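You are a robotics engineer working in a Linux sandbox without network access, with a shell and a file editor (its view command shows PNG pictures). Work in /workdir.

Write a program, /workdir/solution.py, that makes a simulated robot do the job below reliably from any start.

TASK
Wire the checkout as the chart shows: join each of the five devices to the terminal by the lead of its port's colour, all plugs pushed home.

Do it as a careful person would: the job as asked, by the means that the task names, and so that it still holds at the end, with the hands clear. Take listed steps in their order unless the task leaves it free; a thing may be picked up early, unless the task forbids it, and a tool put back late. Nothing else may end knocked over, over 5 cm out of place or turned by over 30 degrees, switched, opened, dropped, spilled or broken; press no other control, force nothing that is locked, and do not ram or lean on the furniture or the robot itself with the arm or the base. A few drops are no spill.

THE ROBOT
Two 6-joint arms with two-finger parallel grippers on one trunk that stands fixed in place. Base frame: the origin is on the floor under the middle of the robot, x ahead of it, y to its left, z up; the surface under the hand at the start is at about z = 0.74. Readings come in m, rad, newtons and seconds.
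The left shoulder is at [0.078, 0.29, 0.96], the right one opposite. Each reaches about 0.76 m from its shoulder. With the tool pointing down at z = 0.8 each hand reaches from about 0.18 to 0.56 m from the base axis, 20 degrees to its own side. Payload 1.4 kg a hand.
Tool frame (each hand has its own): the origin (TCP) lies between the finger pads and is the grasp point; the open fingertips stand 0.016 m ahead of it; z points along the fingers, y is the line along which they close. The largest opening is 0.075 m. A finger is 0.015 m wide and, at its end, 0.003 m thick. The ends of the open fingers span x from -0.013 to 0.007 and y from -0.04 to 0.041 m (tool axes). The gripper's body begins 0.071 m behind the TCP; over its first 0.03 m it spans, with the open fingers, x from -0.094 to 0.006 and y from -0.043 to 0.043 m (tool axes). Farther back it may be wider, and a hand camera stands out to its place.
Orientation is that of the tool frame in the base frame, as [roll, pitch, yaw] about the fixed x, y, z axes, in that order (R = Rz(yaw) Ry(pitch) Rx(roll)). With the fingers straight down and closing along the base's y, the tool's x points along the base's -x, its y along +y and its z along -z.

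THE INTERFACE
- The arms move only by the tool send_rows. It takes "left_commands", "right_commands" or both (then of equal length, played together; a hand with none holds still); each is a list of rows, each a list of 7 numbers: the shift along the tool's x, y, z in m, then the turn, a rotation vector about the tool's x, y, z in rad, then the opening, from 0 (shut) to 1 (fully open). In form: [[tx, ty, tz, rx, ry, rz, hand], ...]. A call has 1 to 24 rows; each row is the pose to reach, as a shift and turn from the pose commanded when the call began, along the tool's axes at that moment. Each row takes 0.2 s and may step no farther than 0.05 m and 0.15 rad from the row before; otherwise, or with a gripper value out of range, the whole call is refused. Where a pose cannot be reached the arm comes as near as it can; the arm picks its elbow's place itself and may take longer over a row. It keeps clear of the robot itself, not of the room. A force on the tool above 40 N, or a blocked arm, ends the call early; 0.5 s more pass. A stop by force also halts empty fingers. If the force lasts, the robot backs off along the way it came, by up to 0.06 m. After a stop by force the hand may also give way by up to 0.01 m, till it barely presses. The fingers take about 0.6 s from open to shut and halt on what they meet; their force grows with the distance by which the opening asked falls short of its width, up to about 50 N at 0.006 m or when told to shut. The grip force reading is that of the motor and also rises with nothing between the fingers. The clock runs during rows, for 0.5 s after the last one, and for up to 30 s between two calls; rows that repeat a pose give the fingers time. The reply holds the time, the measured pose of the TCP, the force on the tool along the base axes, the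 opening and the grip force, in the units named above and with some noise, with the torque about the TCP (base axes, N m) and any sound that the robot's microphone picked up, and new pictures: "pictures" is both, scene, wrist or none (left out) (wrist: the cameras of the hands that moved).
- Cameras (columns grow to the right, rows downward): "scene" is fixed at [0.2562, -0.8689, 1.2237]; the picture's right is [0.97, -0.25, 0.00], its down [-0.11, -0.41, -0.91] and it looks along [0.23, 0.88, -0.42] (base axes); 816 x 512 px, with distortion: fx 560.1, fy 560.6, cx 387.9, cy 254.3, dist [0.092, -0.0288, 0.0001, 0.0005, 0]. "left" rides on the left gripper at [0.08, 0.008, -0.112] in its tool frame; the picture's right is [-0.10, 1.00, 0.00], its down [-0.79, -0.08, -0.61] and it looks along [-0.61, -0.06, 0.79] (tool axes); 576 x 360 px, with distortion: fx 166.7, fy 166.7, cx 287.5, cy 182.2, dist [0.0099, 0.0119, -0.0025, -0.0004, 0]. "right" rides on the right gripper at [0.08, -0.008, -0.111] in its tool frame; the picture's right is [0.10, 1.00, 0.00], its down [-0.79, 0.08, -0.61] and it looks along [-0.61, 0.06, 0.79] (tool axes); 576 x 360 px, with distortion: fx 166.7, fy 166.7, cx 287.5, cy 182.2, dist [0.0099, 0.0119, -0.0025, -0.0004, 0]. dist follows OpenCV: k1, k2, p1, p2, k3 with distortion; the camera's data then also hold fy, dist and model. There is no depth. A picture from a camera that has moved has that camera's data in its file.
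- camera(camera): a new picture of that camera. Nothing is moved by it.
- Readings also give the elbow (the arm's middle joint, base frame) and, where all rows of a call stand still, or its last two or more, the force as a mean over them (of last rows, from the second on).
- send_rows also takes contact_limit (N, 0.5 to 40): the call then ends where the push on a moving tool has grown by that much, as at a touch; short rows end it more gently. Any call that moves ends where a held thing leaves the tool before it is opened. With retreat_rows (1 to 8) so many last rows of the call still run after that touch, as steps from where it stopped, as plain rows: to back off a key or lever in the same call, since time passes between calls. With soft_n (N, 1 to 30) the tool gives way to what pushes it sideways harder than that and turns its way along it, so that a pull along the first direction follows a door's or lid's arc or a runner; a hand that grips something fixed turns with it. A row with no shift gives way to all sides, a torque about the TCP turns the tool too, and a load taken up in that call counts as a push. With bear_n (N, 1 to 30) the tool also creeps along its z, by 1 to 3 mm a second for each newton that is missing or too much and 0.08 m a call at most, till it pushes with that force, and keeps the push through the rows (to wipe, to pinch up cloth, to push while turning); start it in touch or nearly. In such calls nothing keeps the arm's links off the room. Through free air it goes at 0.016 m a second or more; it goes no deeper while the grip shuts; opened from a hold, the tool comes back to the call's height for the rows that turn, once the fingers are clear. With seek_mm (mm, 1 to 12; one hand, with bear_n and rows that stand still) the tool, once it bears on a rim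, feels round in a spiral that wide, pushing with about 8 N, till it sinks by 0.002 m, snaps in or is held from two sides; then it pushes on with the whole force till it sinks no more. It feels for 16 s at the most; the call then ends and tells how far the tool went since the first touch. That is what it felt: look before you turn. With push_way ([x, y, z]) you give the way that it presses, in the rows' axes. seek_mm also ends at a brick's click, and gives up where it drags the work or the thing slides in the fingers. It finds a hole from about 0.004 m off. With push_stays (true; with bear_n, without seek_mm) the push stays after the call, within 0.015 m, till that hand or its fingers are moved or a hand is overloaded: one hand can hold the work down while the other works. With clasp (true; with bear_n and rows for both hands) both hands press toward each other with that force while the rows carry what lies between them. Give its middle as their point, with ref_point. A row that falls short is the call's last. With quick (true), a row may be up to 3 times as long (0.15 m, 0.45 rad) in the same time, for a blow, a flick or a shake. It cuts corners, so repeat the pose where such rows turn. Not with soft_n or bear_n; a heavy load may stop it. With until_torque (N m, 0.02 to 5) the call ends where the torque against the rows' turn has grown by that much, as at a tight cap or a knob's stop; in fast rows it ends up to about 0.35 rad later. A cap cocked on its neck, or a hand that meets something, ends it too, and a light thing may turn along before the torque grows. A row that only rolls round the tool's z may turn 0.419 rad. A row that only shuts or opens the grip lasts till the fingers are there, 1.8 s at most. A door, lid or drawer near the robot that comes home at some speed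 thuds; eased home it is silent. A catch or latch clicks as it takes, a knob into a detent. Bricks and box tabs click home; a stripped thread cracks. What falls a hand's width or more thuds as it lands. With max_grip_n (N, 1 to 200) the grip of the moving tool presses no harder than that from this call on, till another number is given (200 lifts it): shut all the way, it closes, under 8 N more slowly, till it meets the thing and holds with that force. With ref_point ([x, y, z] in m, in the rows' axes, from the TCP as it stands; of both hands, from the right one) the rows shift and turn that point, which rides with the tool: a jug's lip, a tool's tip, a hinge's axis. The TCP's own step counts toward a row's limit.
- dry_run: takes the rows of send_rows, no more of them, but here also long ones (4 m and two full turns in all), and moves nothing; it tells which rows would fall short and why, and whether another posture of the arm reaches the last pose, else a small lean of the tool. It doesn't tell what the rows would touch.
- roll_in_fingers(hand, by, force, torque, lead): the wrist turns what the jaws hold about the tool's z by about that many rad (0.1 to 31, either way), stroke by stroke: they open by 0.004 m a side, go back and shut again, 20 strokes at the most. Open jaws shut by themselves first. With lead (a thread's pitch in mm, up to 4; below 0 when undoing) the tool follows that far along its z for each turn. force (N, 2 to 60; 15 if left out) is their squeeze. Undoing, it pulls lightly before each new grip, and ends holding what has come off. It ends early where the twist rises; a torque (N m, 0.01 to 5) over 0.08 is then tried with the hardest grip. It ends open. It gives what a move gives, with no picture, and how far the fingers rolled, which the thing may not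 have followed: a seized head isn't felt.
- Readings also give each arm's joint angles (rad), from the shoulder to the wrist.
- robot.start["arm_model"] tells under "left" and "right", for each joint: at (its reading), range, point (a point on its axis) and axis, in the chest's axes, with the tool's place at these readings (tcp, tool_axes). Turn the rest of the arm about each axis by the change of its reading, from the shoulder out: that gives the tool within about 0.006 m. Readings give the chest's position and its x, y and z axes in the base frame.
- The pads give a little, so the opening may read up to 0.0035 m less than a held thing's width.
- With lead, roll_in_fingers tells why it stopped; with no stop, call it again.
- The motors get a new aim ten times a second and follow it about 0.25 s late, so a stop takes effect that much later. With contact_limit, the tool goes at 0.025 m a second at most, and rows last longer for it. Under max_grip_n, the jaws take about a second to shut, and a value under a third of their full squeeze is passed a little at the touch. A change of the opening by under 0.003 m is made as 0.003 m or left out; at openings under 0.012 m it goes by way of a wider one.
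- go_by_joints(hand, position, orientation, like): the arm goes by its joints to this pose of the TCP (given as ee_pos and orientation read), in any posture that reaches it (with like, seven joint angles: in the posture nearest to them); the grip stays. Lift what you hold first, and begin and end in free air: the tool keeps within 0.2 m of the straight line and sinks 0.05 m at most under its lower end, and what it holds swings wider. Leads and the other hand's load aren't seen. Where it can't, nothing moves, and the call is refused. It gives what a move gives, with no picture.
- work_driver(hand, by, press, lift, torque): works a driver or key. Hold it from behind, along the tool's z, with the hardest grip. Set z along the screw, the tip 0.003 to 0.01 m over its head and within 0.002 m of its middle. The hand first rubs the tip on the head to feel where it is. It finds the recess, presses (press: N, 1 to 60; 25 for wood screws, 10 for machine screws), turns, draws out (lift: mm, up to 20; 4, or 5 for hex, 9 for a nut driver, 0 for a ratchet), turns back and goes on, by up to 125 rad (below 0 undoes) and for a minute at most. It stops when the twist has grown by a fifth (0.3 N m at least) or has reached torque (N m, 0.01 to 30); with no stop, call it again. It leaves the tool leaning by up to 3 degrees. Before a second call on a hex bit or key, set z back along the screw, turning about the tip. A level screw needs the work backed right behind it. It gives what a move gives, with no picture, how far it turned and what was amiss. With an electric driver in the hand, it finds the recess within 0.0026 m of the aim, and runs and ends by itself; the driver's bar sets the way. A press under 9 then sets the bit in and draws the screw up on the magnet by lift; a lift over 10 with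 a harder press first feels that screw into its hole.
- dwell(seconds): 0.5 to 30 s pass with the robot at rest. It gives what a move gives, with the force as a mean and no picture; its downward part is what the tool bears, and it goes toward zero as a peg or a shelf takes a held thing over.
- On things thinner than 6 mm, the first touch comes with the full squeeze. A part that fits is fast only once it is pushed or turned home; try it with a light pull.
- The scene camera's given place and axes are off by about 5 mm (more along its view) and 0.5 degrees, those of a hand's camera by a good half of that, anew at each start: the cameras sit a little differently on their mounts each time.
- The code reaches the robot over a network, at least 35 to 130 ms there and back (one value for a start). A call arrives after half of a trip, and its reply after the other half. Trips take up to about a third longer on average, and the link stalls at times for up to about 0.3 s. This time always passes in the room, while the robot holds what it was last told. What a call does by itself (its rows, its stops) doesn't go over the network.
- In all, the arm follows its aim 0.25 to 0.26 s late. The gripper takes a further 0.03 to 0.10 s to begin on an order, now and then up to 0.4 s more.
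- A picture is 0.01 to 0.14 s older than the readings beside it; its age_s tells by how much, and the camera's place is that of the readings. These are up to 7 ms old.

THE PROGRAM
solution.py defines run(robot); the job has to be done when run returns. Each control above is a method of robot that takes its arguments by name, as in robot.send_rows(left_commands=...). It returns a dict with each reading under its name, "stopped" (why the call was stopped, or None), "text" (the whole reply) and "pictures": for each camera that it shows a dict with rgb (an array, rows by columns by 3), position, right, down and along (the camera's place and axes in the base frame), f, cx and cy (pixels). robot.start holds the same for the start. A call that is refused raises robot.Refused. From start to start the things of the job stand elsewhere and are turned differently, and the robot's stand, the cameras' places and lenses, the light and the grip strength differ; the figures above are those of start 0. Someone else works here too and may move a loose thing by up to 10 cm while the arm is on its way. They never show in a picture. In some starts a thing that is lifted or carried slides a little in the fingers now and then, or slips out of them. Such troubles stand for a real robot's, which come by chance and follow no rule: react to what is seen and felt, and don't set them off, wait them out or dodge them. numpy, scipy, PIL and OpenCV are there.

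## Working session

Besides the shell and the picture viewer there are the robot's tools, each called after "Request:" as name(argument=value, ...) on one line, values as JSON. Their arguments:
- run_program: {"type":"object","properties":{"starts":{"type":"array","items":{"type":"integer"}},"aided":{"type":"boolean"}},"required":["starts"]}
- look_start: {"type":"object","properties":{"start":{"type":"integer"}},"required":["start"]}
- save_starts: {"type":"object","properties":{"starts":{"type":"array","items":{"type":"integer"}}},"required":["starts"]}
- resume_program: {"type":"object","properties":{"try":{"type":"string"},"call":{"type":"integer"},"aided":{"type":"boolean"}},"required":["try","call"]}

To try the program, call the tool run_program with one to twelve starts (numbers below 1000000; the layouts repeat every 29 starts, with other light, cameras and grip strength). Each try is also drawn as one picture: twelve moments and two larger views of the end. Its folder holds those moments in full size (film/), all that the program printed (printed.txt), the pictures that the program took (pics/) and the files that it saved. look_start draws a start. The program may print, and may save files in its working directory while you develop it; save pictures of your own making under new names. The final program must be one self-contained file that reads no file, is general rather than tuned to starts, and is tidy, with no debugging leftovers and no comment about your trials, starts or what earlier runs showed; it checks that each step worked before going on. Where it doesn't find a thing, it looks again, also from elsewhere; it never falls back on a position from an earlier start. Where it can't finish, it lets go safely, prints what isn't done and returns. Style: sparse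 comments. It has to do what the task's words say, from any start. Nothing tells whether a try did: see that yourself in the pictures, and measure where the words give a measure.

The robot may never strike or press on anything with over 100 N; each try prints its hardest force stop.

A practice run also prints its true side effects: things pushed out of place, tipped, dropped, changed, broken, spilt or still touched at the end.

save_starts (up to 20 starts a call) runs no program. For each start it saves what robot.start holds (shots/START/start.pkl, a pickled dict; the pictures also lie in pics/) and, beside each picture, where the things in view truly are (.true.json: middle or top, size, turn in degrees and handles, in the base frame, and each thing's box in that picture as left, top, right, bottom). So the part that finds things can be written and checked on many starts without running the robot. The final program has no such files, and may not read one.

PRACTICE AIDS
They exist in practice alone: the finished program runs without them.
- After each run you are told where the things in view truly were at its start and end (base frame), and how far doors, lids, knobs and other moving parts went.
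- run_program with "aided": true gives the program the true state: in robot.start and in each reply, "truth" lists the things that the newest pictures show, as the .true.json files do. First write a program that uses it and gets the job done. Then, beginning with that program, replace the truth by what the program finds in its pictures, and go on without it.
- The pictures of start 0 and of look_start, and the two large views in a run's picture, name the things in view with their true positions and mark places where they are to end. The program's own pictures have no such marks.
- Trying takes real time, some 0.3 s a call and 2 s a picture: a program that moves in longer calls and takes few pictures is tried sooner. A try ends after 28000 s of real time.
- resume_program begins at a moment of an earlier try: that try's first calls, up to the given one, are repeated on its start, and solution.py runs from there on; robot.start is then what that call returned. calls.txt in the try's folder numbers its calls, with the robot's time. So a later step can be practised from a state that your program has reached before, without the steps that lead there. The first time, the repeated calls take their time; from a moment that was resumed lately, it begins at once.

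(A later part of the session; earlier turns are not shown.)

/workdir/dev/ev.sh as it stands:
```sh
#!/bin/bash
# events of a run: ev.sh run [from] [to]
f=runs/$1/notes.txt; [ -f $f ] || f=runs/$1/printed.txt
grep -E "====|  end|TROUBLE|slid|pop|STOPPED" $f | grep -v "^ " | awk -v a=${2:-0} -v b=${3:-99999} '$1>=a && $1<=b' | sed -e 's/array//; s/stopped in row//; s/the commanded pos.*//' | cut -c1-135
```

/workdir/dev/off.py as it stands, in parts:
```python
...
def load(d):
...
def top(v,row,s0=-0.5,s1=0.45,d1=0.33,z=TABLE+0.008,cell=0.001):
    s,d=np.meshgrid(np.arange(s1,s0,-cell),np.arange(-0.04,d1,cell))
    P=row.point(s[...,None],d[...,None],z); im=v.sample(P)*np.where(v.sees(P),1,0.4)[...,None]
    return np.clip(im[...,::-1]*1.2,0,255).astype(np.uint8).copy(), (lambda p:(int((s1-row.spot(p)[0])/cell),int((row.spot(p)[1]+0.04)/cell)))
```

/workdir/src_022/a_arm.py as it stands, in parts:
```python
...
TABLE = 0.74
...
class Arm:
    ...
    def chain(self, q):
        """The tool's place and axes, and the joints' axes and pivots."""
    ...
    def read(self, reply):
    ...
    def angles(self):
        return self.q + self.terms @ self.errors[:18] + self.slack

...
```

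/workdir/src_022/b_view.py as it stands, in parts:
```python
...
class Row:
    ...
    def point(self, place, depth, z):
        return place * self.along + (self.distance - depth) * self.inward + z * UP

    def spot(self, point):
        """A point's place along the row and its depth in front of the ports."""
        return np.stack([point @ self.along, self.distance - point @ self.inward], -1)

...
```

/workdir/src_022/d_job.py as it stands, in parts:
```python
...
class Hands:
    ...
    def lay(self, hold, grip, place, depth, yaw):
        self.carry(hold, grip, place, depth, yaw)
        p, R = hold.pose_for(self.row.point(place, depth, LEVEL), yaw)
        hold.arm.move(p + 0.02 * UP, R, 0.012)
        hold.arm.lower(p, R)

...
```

View /workdir/runs/022_start9/film.png

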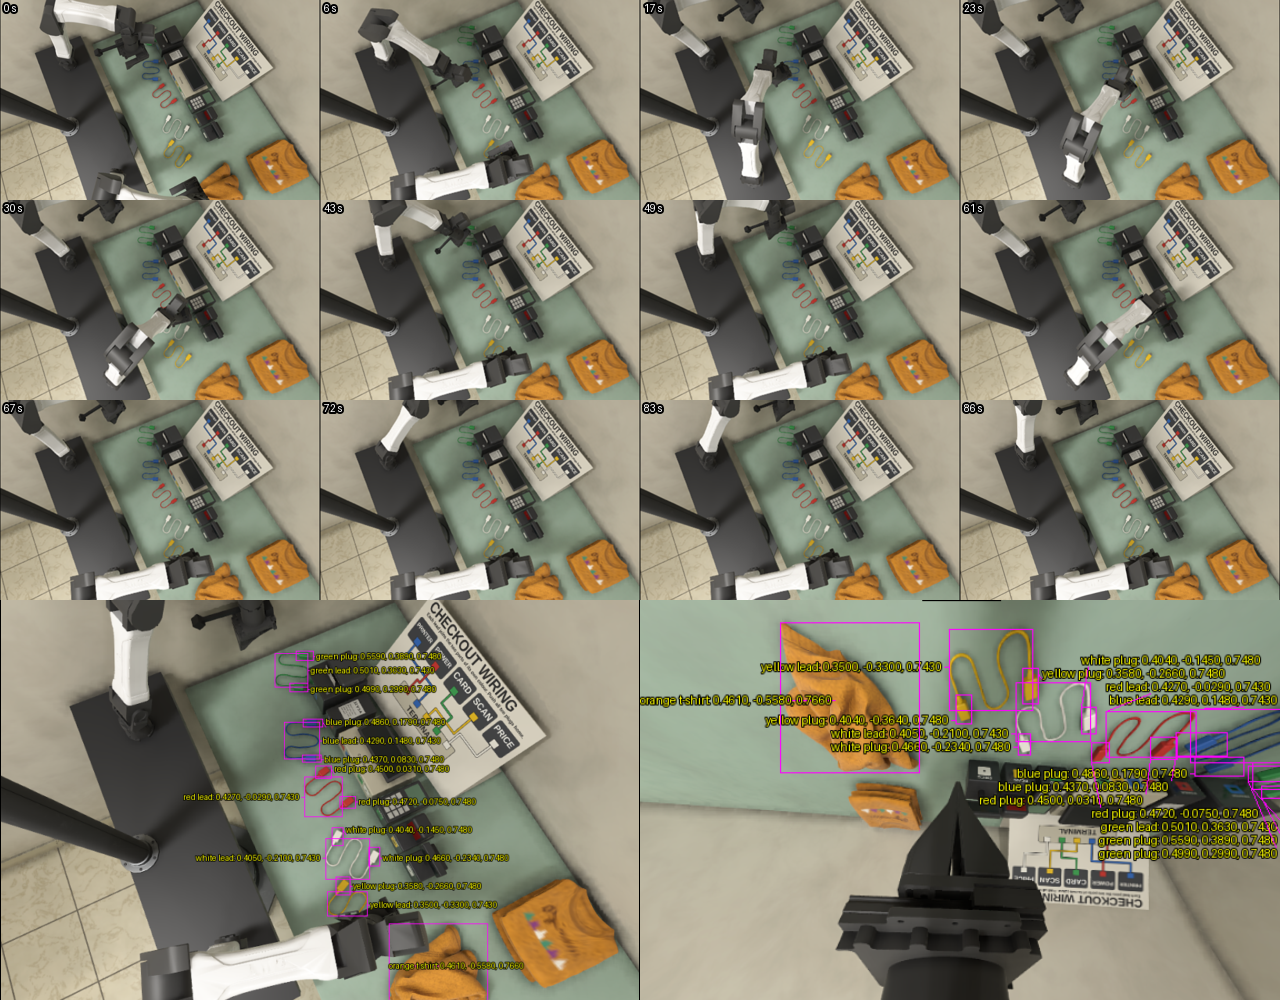

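```bash
cd /workdir; ls runs/022_start9/pics | head; ls shots/9 shots/9/pics; grep -l "leant" runs/*/printed.txt | head; python3 - <<'E'
import pickle,numpy as np,glob
for f in sorted(glob.glob('/workdir/runs/02*/log.pkl')):
    D=pickle.load(open(f,'rb'))
    for r in D['log'][1:]:
        L=[l for l in r.get('text','').split('\n') if 'leant' in l or 'touch' in l or 'bump' in l]
        if L:
            s='left' if 'left_commands' in r['args'] else 'right'
            print(f[14:26],r['call'],L,r[s+'_ee_pos'],r[s+'_elbow'])
E
```

```text
000_left.json
000_left.png
000_right.json
000_right.png
000_scene.json
000_scene.png
003_left.json
003_left.png
005_left.json
005_left.png
shots/9:
pics
start.pkl

shots/9/pics:
000_left.json
000_left.png
000_left.true.json
000_right.json
000_right.png
000_right.true.json
000_scene.json
000_scene.png
000_scene.true.json
022_start5/l 46 ['the left forearm leant on something, up to 9 N'] [0.3583, 0.4065, 0.8736] [0.1619, 0.331, 1.2092]
022_start5/l 47 ['the left forearm leant on something, up to 5 N'] [0.3581, 0.4065, 0.8735] [0.1619, 0.331, 1.2092]
022_start5/l 48 ['the left forearm leant on something, up to 4 N'] [0.4104, 0.0341, 0.8658] [0.1501, 0.2162, 1.2029]
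022_start6/l 210 ['the left forearm leant on something, up to 17 N'] [0.3535, 0.3949, 0.8807] [0.175, 0.3321, 1.2049]
022_start8/l 183 ['the left forearm leant on something, up to 16 N'] [0.3568, 0.3969, 0.8835] [0.1749, 0.3321, 1.204]
022_start8/l 184 ['the left forearm leant on something, up to 5 N'] [0.4479, 0.3807, 0.8831] [0.2441, 0.334, 1.1639]
022_start8/l 186 ['the left forearm leant on something, up to 12 N'] [0.3506, 0.3973, 0.8788] [0.172, 0.3319, 1.2061]
022_start9/l 56 ['the left forearm leant on something, up to 14 N'] [0.3829, 0.4006, 0.881] [0.1953, 0.3351, 1.1961]
```

View /workdir/start0/pics/000_scene.png

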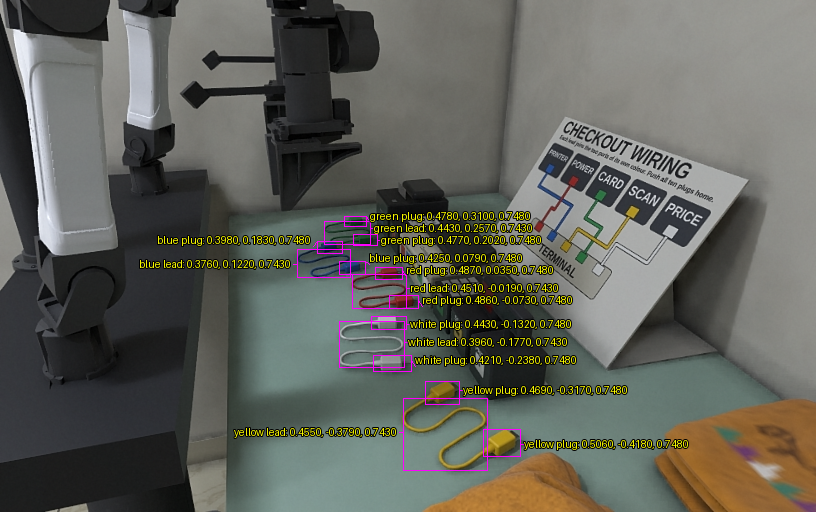

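```bash
cd /workdir; cat > dev/w2.py <<'E'
exec(open('dev/off.py').read())
import json
for run,calls in (('022_start5',(45,46,47)),('022_start6',(209,210)),('022_start8',(183,186)),('022_start9',(50,52,56))):
    row=load('runs/'+run); a=row.arms[0]
    for c in calls:
        r=row.log[c]; a.read(r); p,R,ax,pv=a.chain(a.angles())
        print(run,c,'ports max %.3f'%row.places.max(),'tcp',row.spot(p),'pivots s',row.spot(pv)[:,0],'z',pv[:,2],'leant' in r['text'])
# the counter's left edge in the scene pictures
for k in range(29):
    st=pickle.load(open(f'shots/{k}/start.pkl','rb')); P=st['pictures']['scene']
    T=json.load(open(f'shots/{k}/pics/000_scene.true.json'))
    if k==0: print(type(T), [ (t['name'],t.get('centre'),t.get('size')) for t in (T if isinstance(T,list) else T['things'])])
E
python3 dev/w2.py
```

```text
022_start5 45 ports max 0.246 tcp [0.3798 0.0668] pivots s [0.2987 0.3025 0.3335 0.382  0.39   0.3819] z [0.9192 0.9601 1.1722 1.121  1.0477 1.0117] False
022_start5 46 ports max 0.246 tcp [0.3972 0.167 ] pivots s [0.2987 0.3045 0.3295 0.3977 0.4089 0.3971] z [0.9192 0.9601 1.2098 1.1152 1.0404 1.0059] True
022_start5 47 ports max 0.246 tcp [0.3972 0.1672] pivots s [0.2987 0.3045 0.3295 0.3977 0.4089 0.3971] z [0.9192 0.9601 1.2099 1.1151 1.0403 1.0058] True
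022_start6 209 ports max 0.249 tcp [0.3773 0.0928] pivots s [0.3008 0.3045 0.3328 0.3787 0.3863 0.3787] z [0.9191 0.96   1.1758 1.129  1.0559 1.0198] False
022_start6 210 ports max 0.249 tcp [0.3954 0.1718] pivots s [0.3008 0.3062 0.3333 0.3977 0.4081 0.3969] z [0.9191 0.96   1.2046 1.1189 1.0442 1.0096] True
022_start8 183 ports max 0.244 tcp [0.3945 0.1684] pivots s [0.3    0.3053 0.3317 0.3946 0.4046 0.3942] z [0.919  0.9599 1.204  1.1211 1.0464 1.0118] True
022_start8 186 ports max 0.244 tcp [0.3948 0.1748] pivots s [0.3    0.3054 0.3316 0.3951 0.4053 0.3946] z [0.919  0.9599 1.2052 1.1159 1.041  1.0067] True
022_start9 50 ports max 0.246 tcp [0.3846 0.1384] pivots s [0.2991 0.3037 0.3295 0.3836 0.3926 0.384 ] z [0.9192 0.9601 1.1982 1.1208 1.047  1.0115] False
022_start9 52 ports max 0.246 tcp [0.2893 0.1377] pivots s [0.2991 0.2986 0.2956 0.2889 0.2878 0.2889] z [0.9192 0.9601 1.2012 1.1209 1.0469 1.0116] False
022_start9 56 ports max 0.246 tcp [0.3984 0.1409] pivots s [0.2991 0.3044 0.3357 0.398  0.4079 0.3977] z [0.9192 0.9601 1.1949 1.1193 1.0445 1.01  ] True
<class 'dict'> [('blue lead', [0.376, 0.122, 0.743], None), ('blue plug', [0.398, 0.183, 0.748], [0.018, 0.016, 0.054]), ('blue plug', [0.425, 0.079, 0.748], [0.018, 0.016, 0.054]), ('red lead', [0.451, -0.019, 0.743], None), ('red plug', [0.487, 0.035, 0.748], [0.018, 0.016, 0.05]), ('red plug', [0.486, -0.073, 0.748], [0.018, 0.016, 0.05]), ('green lead', [0.443, 0.257, 0.743], None), ('green plug', [0.478, 0.31, 0.748], [0.018, 0.016, 0.05]), ('green plug', [0.477, 0.202, 0.748], [0.018, 0.016, 0.05]), ('yellow lead', [0.455, -0.379, 0.743], None), ('yellow plug', [0.469, -0.317, 0.748], [0.018, 0.016, 0.05]), ('yellow plug', [0.506, -0.418, 0.748], [0.018, 0.016, 0.05]), ('white lead', [0.396, -0.177, 0.743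], None), ('white plug', [0.443, -0.132, 0.748], [0.018, 0.016, 0.055]), ('white plug', [0.421, -0.238, 0.748], [0.018, 0.016, 0.055])]
```

```bash
cd /workdir; cat > dev/w3.py <<'E'
exec(open('dev/off.py').read())
row=load('runs/022_start9'); ims=[]
for c in (15,51):
    v=row.by[c]; im,f=top(v,row,s0=0.05,s1=0.55,z=TABLE)
    for s in (0.40,0.44,0.46): cv2.line(im,f(row.point(s,0.3,0)),f(row.point(s,0.32,0)),(0,0,255),1)
    ims.append(np.hstack([cv2.resize(np.clip(v.rgb[::-1,::-1,::-1]*1.3,0,255).astype(np.uint8),(592,370)),im[:370]]))
cv2.imwrite('tmp/a.png',np.vstack(ims))
E
python3 dev/w3.py
```

```text
(no output)
```

View /workdir/tmp/a.png

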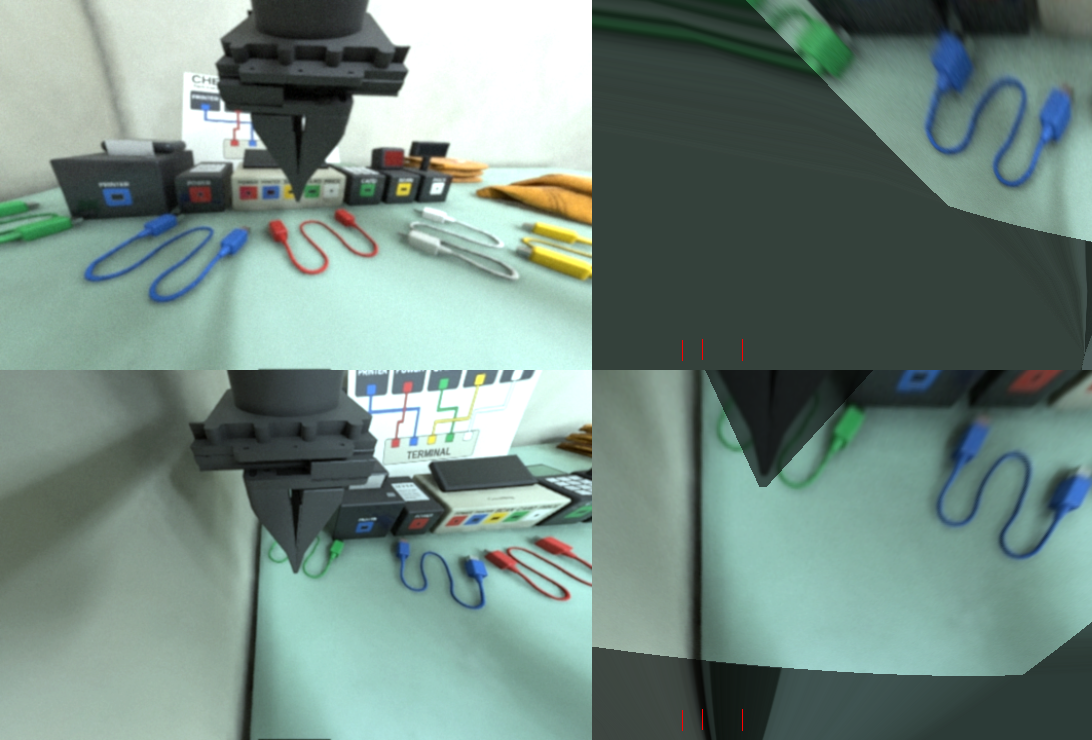

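```bash
cd /workdir; cat dev/reach.py | head -40; python3 - <<'E'
import json
T=json.load(open('/workdir/shots/7/pics/000_scene.true.json'))
print(T.keys())
for t in T['things']: print({k:v for k,v in t.items() if k!='box'})
print({k:v for k,v in T.items() if k!='things'})
E
```

```text
exec(open('dev/base.py').read())
import json,glob
class Rb: pass
for i in (7,24,0,2,10):
    rb=Rb(); rb.start=pickle.load(open(f'shots/{i}/start.pkl','rb'))
    A={k:Arm(rb,k) for k in('left','right')}
    T={}
    for f in glob.glob(f'shots/{i}/pics/*.true.json'):
        for t in json.load(open(f))['things']:
            if 'plug' in t['name']: T[(t['name'],tuple(t['centre']))]=t
    print(i)
    def ok(a,p,yaw,tilt):
        R=toolR(yaw,tilt); az=np.arctan2(p[1]-a.m['point'][0][1],p[0]-.06)
        q=a.ik(p,R,np.array([az,.6,1.6,.5,1.57,az-yaw])); f,B,J=a.fk(q); rg=np.array(a.m['range'])[JI]
        e=np.linalg.norm(f-p)
        return ('%s e=%.3f'%(np.round(q,2),e))+(' LIM' if (q<rg[:,0]).any() or (q>rg[:,1]).any() else '')
    if i in(7,24):
      for k,t in T.items():
        print(k,t['yaw']+90,[ok(A[n],np.array(t['centre'])+[0,0,.008],np.radians(t['yaw']+90),.6) for n in ('left',)])
    if i==7:
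        for s in (0,.1,.245,.39,.47,.555):
            p=np.array([.33,.55,.782])+s*np.array([.695,-.719,0])-.022*np.array([.719,.695,0])
            for tl in (.6,.75): print(s,tl,np.round(p,3),[ok(A[n],p,.768,tl) for n in A])
    if i==0:
        print(A['left'].m['range'])
        for x in (.5,.4,.3):
          for y in (.6,.3,0,-.1,-.15,-.2,-.25): print(x,y,ok(A['left'],np.array([x,y,.77]),0,.6))
dict_keys(['time_s', 'things'])
{'name': 'blue lead', 'centre': [0.284, 0.407, 0.743], 'corners': [[0.326, 0.371, 0.748], [0.26, 0.456, 0.748], [0.229, 0.427, 0.744], [0.289, 0.348, 0.744]], 'top_z': 0.748}
{'name': 'blue plug', 'centre': [0.28, 0.472, 0.748], 'size': [0.018, 0.016, 0.054], 'yaw': -52.0, 'tilt': 90, 'foot_top_z': [0.74, 0.756]}
{'name': 'blue plug', 'centre': [0.346, 0.386, 0.748], 'size': [0.018, 0.016, 0.054], 'yaw': -52.0, 'tilt': 90, 'foot_top_z': [0.74, 0.756]}
{'name': 'red lead', 'centre': [0.401, 0.29, 0.743], 'corners': [[0.415, 0.234, 0.744], [0.448, 0.261, 0.748], [0.369, 0.335, 0.748], [0.344, 0.302, 0.744]], 'top_z': 0.748}
{'name': 'red plug', 'centre': [0.386, 0.353, 0.748], 'size': [0.018, 0.016, 0.05], 'yaw': -44.0, 'tilt': 90, 'foot_top_z': [0.74, 0.756]}
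{'name': 'red plug', 'centre': [0.464, 0.279, 0.748], 'size': [0.018, 0.016, 0.05], 'yaw': -43.0, 'tilt': 90, 'foot_top_z': [0.74, 0.756]}
{'name': 'green lead', 'centre': [0.147, 0.518, 0.743], 'corners': [[0.174, 0.47, 0.748], [0.193, 0.546, 0.742], [0.102, 0.555, 0.744], [0.133, 0.462, 0.744]], 'top_z': 0.748}
{'name': 'green plug', 'centre': [0.164, 0.58, 0.748], 'size': [0.018, 0.016, 0.05], 'yaw': -72.0, 'tilt': 90, 'foot_top_z': [0.74, 0.756]}
{'name': 'green plug', 'centre': [0.197, 0.477, 0.748], 'size': [0.018, 0.016, 0.05], 'yaw': -72.0, 'tilt': 90, 'foot_top_z': [0.74, 0.756]}
{'name': 'yellow lead', 'centre': [0.678, 0.075, 0.743], 'corners': [[0.72, 0.032, 0.743], [0.735, 0.076, 0.748], [0.627, 0.097, 0.748], [0.622, 0.055, 0.744]], 'top_z': 0.748}
{'name': 'yellow plug', 'centre': [0.632, 0.12, 0.748], 'size': [0.018, 0.016, 0.05], 'yaw': -13.0, 'tilt': 90, 'foot_top_z': [0.74, 0.756]}
{'name': 'yellow plug', 'centre': [0.738, 0.1, 0.748], 'size': [0.018, 0.016, 0.05], 'yaw': -9.0, 'tilt': 90, 'foot_top_z': [0.74, 0.756]}
{'name': 'white lead', 'centre': [0.53, 0.177, 0.743], 'corners': [[0.551, 0.122, 0.744], [0.58, 0.152, 0.748], [0.494, 0.217, 0.748], [0.472, 0.181, 0.744]], 'top_z': 0.748}
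{'name': 'white plug', 'centre': [0.509, 0.238, 0.748], 'size': [0.018, 0.016, 0.055], 'yaw': -37.0, 'tilt': 90, 'foot_top_z': [0.74, 0.756]}
{'name': 'white plug', 'centre': [0.596, 0.173, 0.748], 'size': [0.018, 0.016, 0.055], 'yaw': -37.0, 'tilt': 90, 'foot_top_z': [0.74, 0.756]}
{'name': 'wiring chart', 'centre': [0.624, 0.553, 0.873], 'size': [0.42, 0.183, 0.265], 'yaw': -48.0, 'tilt': 0, 'foot_top_z': [0.74, 1.005]}
{'time_s': 0.0}
```

```bash
cd /workdir; cat > dev/lay.py <<'E'
import json,glob,pickle,numpy as np
def layout(k):
    T={}
    for f in glob.glob(f'shots/{k}/pics/*.true.json'):
        for t in json.load(open(f))['things']: T[(t['name'],tuple(t['centre']))]=t
    return list(T.values())
def frame(k):
    c=[t for t in layout(k) if t['name']=='wiring chart'][0]; c0=[t for t in layout(0) if t['name']=='wiring chart'][0]
    a=np.radians(c['yaw']-c0['yaw']); R=np.array([[np.cos(a),-np.sin(a)],[np.sin(a),np.cos(a)]])
    return a,(lambda p:R.T@(np.array(p[:2])-c['centre'][:2])+c0['centre'][:2]),(lambda p:R@(np.array(p[:2])-c0['centre'][:2])+c['centre'][:2])
if __name__=='__main__':
  for k in range(29):
    a,f,g=frame(k); st=pickle.load(open(f'shots/{k}/start.pkl','rb'))
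    P=sorted([(round(f(t['centre'])[1]*1000),round((0.524-f(t['centre'])[0])*1000),round(t['yaw']+90-np.degrees(a)),t['name'][0]) for t in layout(k) if 'plug' in t['name']],reverse=True)
    print(k,'yaw %d'%np.degrees(a),'base',np.round(f([0,0]),2),'stow',np.round(f([.33,.36]),2),'L0',np.round(f(st['left_ee_pos']),2),len(P),P[:2],P[-2:])
E
python3 dev/lay.py
```

```text
Traceback (most recent call last):
  File "/workdir/dev/lay.py", line 13, in <module>
    a,f,g=frame(k); st=pickle.load(open(f'shots/{k}/start.pkl','rb'))
          ~~~~~^^^
  File "/workdir/dev/lay.py", line 8, in frame
    c=[t for t in layout(k) if t['name']=='wiring chart'][0]; c0=[t for t in layout(0) if t['name']=='wiring chart'][0]
      ~~~~~~~~~~~~~~~~~~~~~~~~~~~~~~~~~~~~~~~~~~~~~~~~~~~^^^
IndexError: list index out of range
```

```bash
cd /workdir; ls shots; python3 - <<'E'
exec(open('dev/lay.py').read().split("if __name__")[0])
for k in range(29): print(k,[ (t['centre'],t['yaw']) for t in layout(k) if t['name'] in('wiring chart',)], sorted({t['name'] for t in layout(k) if 'plug' not in t['name'] and 'lead' not in t['name']}))
E
```

```text
0
1
10
11
12
13
14
15
16
17
18
19
2
20
21
22
23
24
25
26
27
28
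3
4
5
6
7
8
9
0 [] []
1 [] []
2 [] []
3 [] []
4 [] []
5 [] []
6 [] []
7 [([0.624, 0.553, 0.873], -48.0)] ['wiring chart']
8 [] []
9 [] ['orange t-shirt']
10 [] ['orange t-shirt']
11 [] []
12 [] []
13 [] []
14 [] []
15 [] []
16 [] []
17 [] []
18 [] []
19 [] []
20 [] []
21 [] []
22 [] ['orange t-shirt']
23 [] []
24 [([0.584, 0.541, 0.873], -46.0)] ['wiring chart']
25 [] []
26 [] []
27 [] []
28 [] []
```

```bash
cd /workdir; python3 - <<'E'
exec(open('dev/lay.py').read().split("if __name__")[0])
for k in range(29):
    st=pickle.load(open(f'shots/{k}/start.pkl','rb')); P=st['pictures']['scene']
    ys=sorted((round(t['centre'][1],3),round(t['centre'][0],3),t['yaw']+90) for t in layout(k) if 'plug' in t['name'])
    print(k,np.round(P['position'],3),round(np.degrees(np.arctan2(P['along'][1],P['along'][0]))),st['left_ee_pos'][:2],len(ys),ys[0],ys[-2:])
E
for r in 021_start0 022_start2 022_start10 016_start25; do python3 -c "
import pickle,numpy as np;D=pickle.load(open('runs/$r/log.pkl','rb'));print(D['row'][0],D['row'][1],np.sort(D['row'][2]).round(3))"; done
```

```text
0 [ 0.256 -0.869  1.224] 76 [0.3009, 0.1441] 10 (-0.418, 0.506, 20.0) [(0.202, 0.477, 0.0), (0.31, 0.478, 0.0)]
1 [0.271 0.018 1.816] -11 [0.2559, 0.0954] 10 (-0.418, 0.453, 0.0) [(0.18, 0.492, -26.0), (0.28, 0.377, -20.0)]
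2 [ 0.149 -0.775  1.122] 72 [0.3033, 0.1382] 10 (-0.302, 0.318, 17.0) [(0.297, 0.433, 19.0), (0.4, 0.398, 19.0)]
3 [ 0.094 -0.787  1.3  ] 68 [0.2628, 0.0766] 10 (-0.431, 0.458, -15.0) [(0.233, 0.396, 25.0), (0.331, 0.35, 25.0)]
4 [ 0.241 -0.876  1.215] 75 [0.2989, 0.1466] 10 (-0.395, 0.441, -3.0) [(0.185, 0.461, -1.0), (0.217, 0.361, -5.0)]
5 [ 0.082 -0.714  1.278] 62 [0.2985, 0.1495] 10 (-0.314, 0.355, 5.0) [(0.195, 0.439, -4.0), (0.21, 0.343, -3.0)]
6 [ 0.245 -0.827  1.179] 78 [0.2604, 0.0784] 10 (-0.362, 0.398, 25.0) [(0.252, 0.456, -34.0), (0.341, 0.517, -34.0)]
7 [ 0.291 -0.131  1.849] 84 [0.2933, 0.4441] 10 (0.1, 0.738, 81.0) [(0.477, 0.197, 18.0), (0.58, 0.164, 18.0)]
8 [ 0.165 -0.852  1.066] 70 [0.3043, 0.1407] 10 (-0.393, 0.395, -23.0) [(0.238, 0.416, 13.0), (0.343, 0.392, 13.0)]
9 [ 0.235 -0.295  1.827] 65 [0.3047, 0.1333] 10 (-0.364, 0.404, 25.0) [(0.299, 0.499, -34.0), (0.389, 0.559, -34.0)]
10 [-0.105 -0.146  2.121] 24 [0.2883, 0.1674] 10 (-0.27, 0.423, 21.0) [(0.38, 0.427, 16.0), (0.484, 0.397, 16.0)]
11 [ 0.244 -0.714  1.269] 75 [0.3287, 0.2179] 10 (-0.285, 0.453, -8.0) [(0.353, 0.491, -11.0), (0.459, 0.511, -11.0)]
12 [ 0.067 -0.737  1.225] 63 [0.3079, 0.1321] 10 (-0.279, 0.394, 26.0) [(0.236, 0.366, -12.0), (0.342, 0.389, -12.0)]
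13 [ 0.136 -0.898  1.144] 70 [0.3, 0.1442] 10 (-0.427, 0.524, 37.0) [(0.191, 0.46, -9.0), (0.281, 0.367, -7.0)]
14 [ 0.072 -0.733  1.268] 62 [0.2573, 0.0885] 10 (-0.381, 0.425, -4.0) [(0.28, 0.487, 10.0), (0.387, 0.469, 9.0)]
15 [ 0.263 -0.846  1.132] 79 [0.2634, 0.0757] 10 (-0.312, 0.357, 16.0) [(0.193, 0.461, -4.0), (0.207, 0.367, -14.0)]
16 [ 0.083 -0.705  1.271] 65 [0.2472, 0.1142] 10 (-0.318, 0.399, 29.0) [(0.341, 0.484, -39.0), (0.426, 0.552, -39.0)]
17 [-0.628 -1.77   1.359] 59 [0.3109, 0.1207] 10 (-0.335, 0.352, 15.0) [(0.243, 0.472, -2.0), (0.351, 0.476, -2.0)]
18 [-0.044 -0.705  1.207] 56 [0.3123, 0.1209] 10 (-0.382, 0.517, 25.0) [(0.196, 0.501, 31.0), (0.298, 0.42, 56.0)]
19 [ 0.193 -0.848  1.153] 71 [0.2526, 0.1072] 10 (-0.364, 0.376, 9.0) [(0.154, 0.346, -9.0), (0.26, 0.363, -9.0)]
20 [-0.09  -0.706  1.061] 52 [0.3105, 0.1263] 10 (-0.385, 0.48, 37.0) [(0.225, 0.482, 17.0), (0.329, 0.45, 17.0)]
21 [-0.363 -1.169  1.586] 59 [0.3013, 0.2539] 10 (-0.231, 0.31, 20.0) [(0.369, 0.363, -26.0), (0.466, 0.411, -26.0)]
22 [-0.078 -0.75   1.085] 59 [0.2897, 0.1645] 10 (-0.312, 0.455, 22.0) [(0.346, 0.425, -15.0), (0.45, 0.454, -15.0)]
23 [ 0.126 -0.786  1.182] 69 [0.2835, 0.1734] 10 (-0.348, 0.384, -13.0) [(0.33, 0.398, -33.0), (0.421, 0.456, -33.0)]
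24 [ 0.847 -0.561  1.2  ] 120 [0.2582, 0.345] 10 (-0.051, 0.528, 16.0) [(0.517, 0.186, 51.0), (0.585, 0.102, 51.0)]
25 [-0.144 -1.143  1.231] 64 [0.3024, 0.139] 10 (-0.399, 0.424, 28.0) [(0.196, 0.414, -1.0), (0.227, 0.315, -15.0)]
26 [-0.023 -0.703  1.252] 59 [0.3009, 0.1439] 10 (-0.387, 0.417, -28.0) [(0.285, 0.496, 4.0), (0.392, 0.489, 4.0)]
27 [-0.028 -1.059  1.526] 65 [0.2602, 0.0782] 10 (-0.407, 0.422, -31.0) [(0.196, 0.474, -1.0), (0.241, 0.374, -15.0)]
28 [ 0.289 -0.793  1.098] 80 [0.3104, 0.2425] 10 (-0.298, 0.425, 4.0) [(0.282, 0.305, -36.0), (0.37, 0.369, -36.0)]
-0.00687489673934304 0.5174762965385189 [-0.307 -0.226 -0.146 -0.073 -0.036 -0.     0.036  0.072  0.143  0.244]
-0.03037818613122207 0.4678023318785324 [-0.257 -0.176 -0.096 -0.023  0.013  0.049  0.085  0.121  0.192  0.293]
0.05496680061324778 0.46862232198326953 [-0.209 -0.128 -0.048  0.025  0.061  0.097  0.133  0.169  0.24   0.341]
0.0 0.5 []
```

```bash
cd /workdir; dev/ev.sh 022_start10; echo; dev/ev.sh 022_start8
```

```text
42 ==== shift red [130.7  66. ] -4 left 0.6 0 -> (([136., 160.]), -57) t 62.6
73 ==== shift green [378.2  45.7] 18 left 0.6 0 -> (([408.,  80.]), 0) t 98.7
99 ==== shift yellow [-172.9   90.6] 22 right 0.6 0 -> (([-264.,  112.]), 0) t 126.4
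131 ==== wire blue [282.3 108. ] -15 left 0.6 0 -> 342.6 t 159.8
167   end [16.   0.6 -0.2] [ 0.1 -0.8 -0.1] [461. 345. 774.] -90.0 90
172 ==== wire blue [208.6 111.6] -56 left 0.6 0 -> 134.5 t 205.6
205   end [15.6  0.3 -1.2] [-0.1 -0.6  0.1] [461. 136. 774.] -90.0 91
208 ==== wire white [-128.3   61.4] 0 right 0.6 0 -> -207.9 t 252.4
244   end [14.1  1.3  1.3] [-0.  -1.1 -0.1] [ 461. -205.  774.] -90.0 90
249 ==== wire white [-98.8  73.1] 33 right 0.6 0 -> 25.9 t 302.3
284   end [14.2 -0.2  1. ] [ 0.8 -0.7 -0.1] [461.  28. 774.] -90.0 91
287 ==== wire red [137.  156.9] -57 left 0.6 0 -> 241.4 t 344.6
322   STOPPED  9 (left hand): the arm was blocked; 
323   end [6.1 0.5 4.3] [-0.1  0.3 -0.1] [450. 244. 781.] -90.0 90
337   end [16.2  0.6 -2.2] [-0.3 -2.1  0.1] [459. 243. 773.] -90.0 93
342 ==== wire red [134.9 151.4] -85 left 0.6 0 -> 169.7 t 415.8
371   end [13.4  1.6 -1.8] [ 0.2 -0.9 -0.9] [459. 172. 773.] -91.0 93
374 ==== wire yellow [-264.3  107.9] 8 right 0.6 0 -> 97.4 t 459.7
393 slid moved [ 5.4 -0.9 -1.6] [-0.4  2.2 -0.1] tip [ 5.4 -0.9 -2.5] score 0.79 from tcp [ 15.6  -1.3 -13.8] pitch -1.3
413   STOPPED  10 (right hand): the force on the tool passed its limit
414   end [12.9 -1.  -0.3] [ 1.1  1.4 -0.1] [457. 100. 776.] -89.0 84
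420 ==== wire yellow [-36.1 118.9] -63 left 0.6 0 -> -127.3 t 520.1
435 slid moved [-2.2  0.1  6.3] [ 0.2 -2.4  0.1] tip [-2.2  0.2  7.3] score 0.63 from tcp [ 0.2  1.3 -7.2] pitch 4.8
449 TROUBLE the left arm fell short
453 ==== wire yellow [-66.7  53.6] -34 left 0.6 0 -> -127.7 t 559.9
470 slid moved [10.6 -1.5  5. ] [-0.1  2.   0.3] tip [10.6 -1.4  4.1] score 0.58 from tcp [  6.4  -0.  -10.4] pitch 0.1
486 TROUBLE the yellow plug is askew in the fingers
490 ==== wire yellow [-61.8  61.8] -35 left 0.6 0 -> -127.8 t 602.6
519 TROUBLE the left arm fell short
527 ==== wire yellow [-56.1  66.6] -30 left 0.6 0 -> -127.8 t 647.8
554 TROUBLE the left arm fell short
554 ==== wire green [408.1  81.4] 4 left 0.6 0 -> -47.7 t 679.8
590   STOPPED  10 (left hand): the arm was blocked; 
591   end [ 9.2  2.3 -1.4] [-0.8  0.8 -1.7] [458. -44. 773.] -92.0 92
596 TROUBLE the yellow plug cannot be moved
596 TROUBLE the yellow plug cannot be moved
596 TROUBLE the yellow plug cannot be moved
596 TROUBLE the yellow plug cannot be moved

47 ==== shift green [239.  109.1] 14 left 0.6 0 -> (([263., 144.]), 0) t 74.1
74 ==== shift red [34.4 67.3] -5 left 0.6 0 -> (([ 23., 144.]), 0) t 104.2
104 ==== wire blue [188.4  31.6] 1 left 0.6 0 -> 244.5 t 136.8
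138   end [11.4 -0.8  1.2] [ 0.  -0.5  0. ] [511. 244. 774.] -89.0 91
143 ==== wire blue [137.1  63.7] -26 left 0.6 0 -> 35.8 t 183.5
177   end [11.8  0.3  0.8] [-0.4 -1.  -0.1] [511.  36. 774.] -90.0 91
183   STOPPED  4 (left hand): the arm was blocked; 
183 TROUBLE the left arm was stopped:  4 (left hand): the arm was blocked; 
186   STOPPED  4 (left hand): the arm was blocked; 
186 TROUBLE the left arm was stopped:  4 (left hand): the arm was blocked; 
190 ==== shift red [-68.4  89.9] 30 right 0.6 0 -> (([-9., 96.]), 0) t 243.5
217 ==== shift yellow [-293.7   87.3] -22 right 0.6 0 -> (([-313.,  144.]), 0) t 276.1
243 ==== wire white [-137.5   91.7] -26 right 0.6 0 -> -73.2 t 306.1
278   end [13.6  0.6  0.2] [ 0.7 -1.  -0.1] [511. -72. 774.] -90.0 91
283 ==== wire white [-208.3  117.6] -59 right 0.6 0 -> -306.0 t 354.5
315   STOPPED  10 (right hand): the arm was blocked; 
316   end [16.9  0.4  0.3] [ 0.1 -0.9 -0. ] [ 511. -305.  774.] -90.0 91
319 ==== wire red [ 88.4 120.3] 12 left 0.6 0 -> 142.1 t 403.1
356   end [11.2  0.2 -0.3] [ 0.3 -0.2 -0.5] [509. 143. 774.] -90.0 90
361 ==== wire red [27.7 92.1] -43 left 0.6 0 -> 70.9 t 454.1
395   end [10.2  0.4 -0.2] [ 0.4 -0.2 -0.4] [509.  72. 774.] -91.0 91
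402 ==== wire yellow [-312.5  145.4] 0 right 0.6 0 -> -1.2 t 507.0
437   end [10.9 -0.6  0.1] [ 0.4 -1.3  0.1] [509.  -1. 773.] -89.0 92
442 ==== wire yellow [-133.5  134. ] -72 right 0.6 0 -> -225.9 t 557.2
474   STOPPED  10 (right hand): the arm was blocked; 
475   end [14.   0.6 -0.6] [ 0.2 -1.5 -0. ] [ 509. -225.  773.] -90.0 92
478 ==== shift green [262.5 141.7] 0 left 0.6 0 -> (([199., 160.]), 0) t 606.4
506 ==== shift green [202.3 161.6] -10 left 0.6 0 -> (([199., 160.]), 0) t 638.7
532 ==== shift green [200.7 160.5] -9 left 0.6 0 -> (([199., 160.]), 0) t 667.0
558 ==== shift green [200.4 160.4] -9 left 0.6 0 -> (([199., 160.]), 0) t 695.2
587 ==== shift green [200.4 160. ] -8 left 0.6 0 -> (([199., 160.]), 0) t 727.0
613 ==== shift green [201.6 161.9] -8 left 0.6 0 -> (([199., 160.]), 0) t 755.8
640 ==== shift green [200.3 160.7] -7 left 0.6 0 -> (([199., 160.]), 0) t 785.2
668 ==== shift green [200.8 160.3] -7 left 0.6 0 -> (([199., 160.]), 0) t 815.9
696 ==== shift green [200.  158.7] -8 left 0.6 0 -> (([199., 160.]), 0) t 846.2
723 ==== shift green [199.3 163. ] -10 left 0.6 0 -> (([199., 160.]), 0) t 875.8
749 ==== shift green [200.7 159.7] -7 left 0.6 0 -> (([199., 160.]), 0) t 905.1
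775 ==== wire green [340.9 135.1] -1 left 0.6 0 -> -37.2 t 933.8
811   end [12.4  0.3 -0.8] [ 1.   0.4 -0.5] [509. -36. 774.] -90.0 90
831 TROUBLE the green plug is out of reach
831 TROUBLE the green plug is out of reach
831 TROUBLE the green plug is out of reach
831 TROUBLE the green plug is out of reach
831 TROUBLE the green plug is out of reach
831 TROUBLE the green plug is out of reach
```

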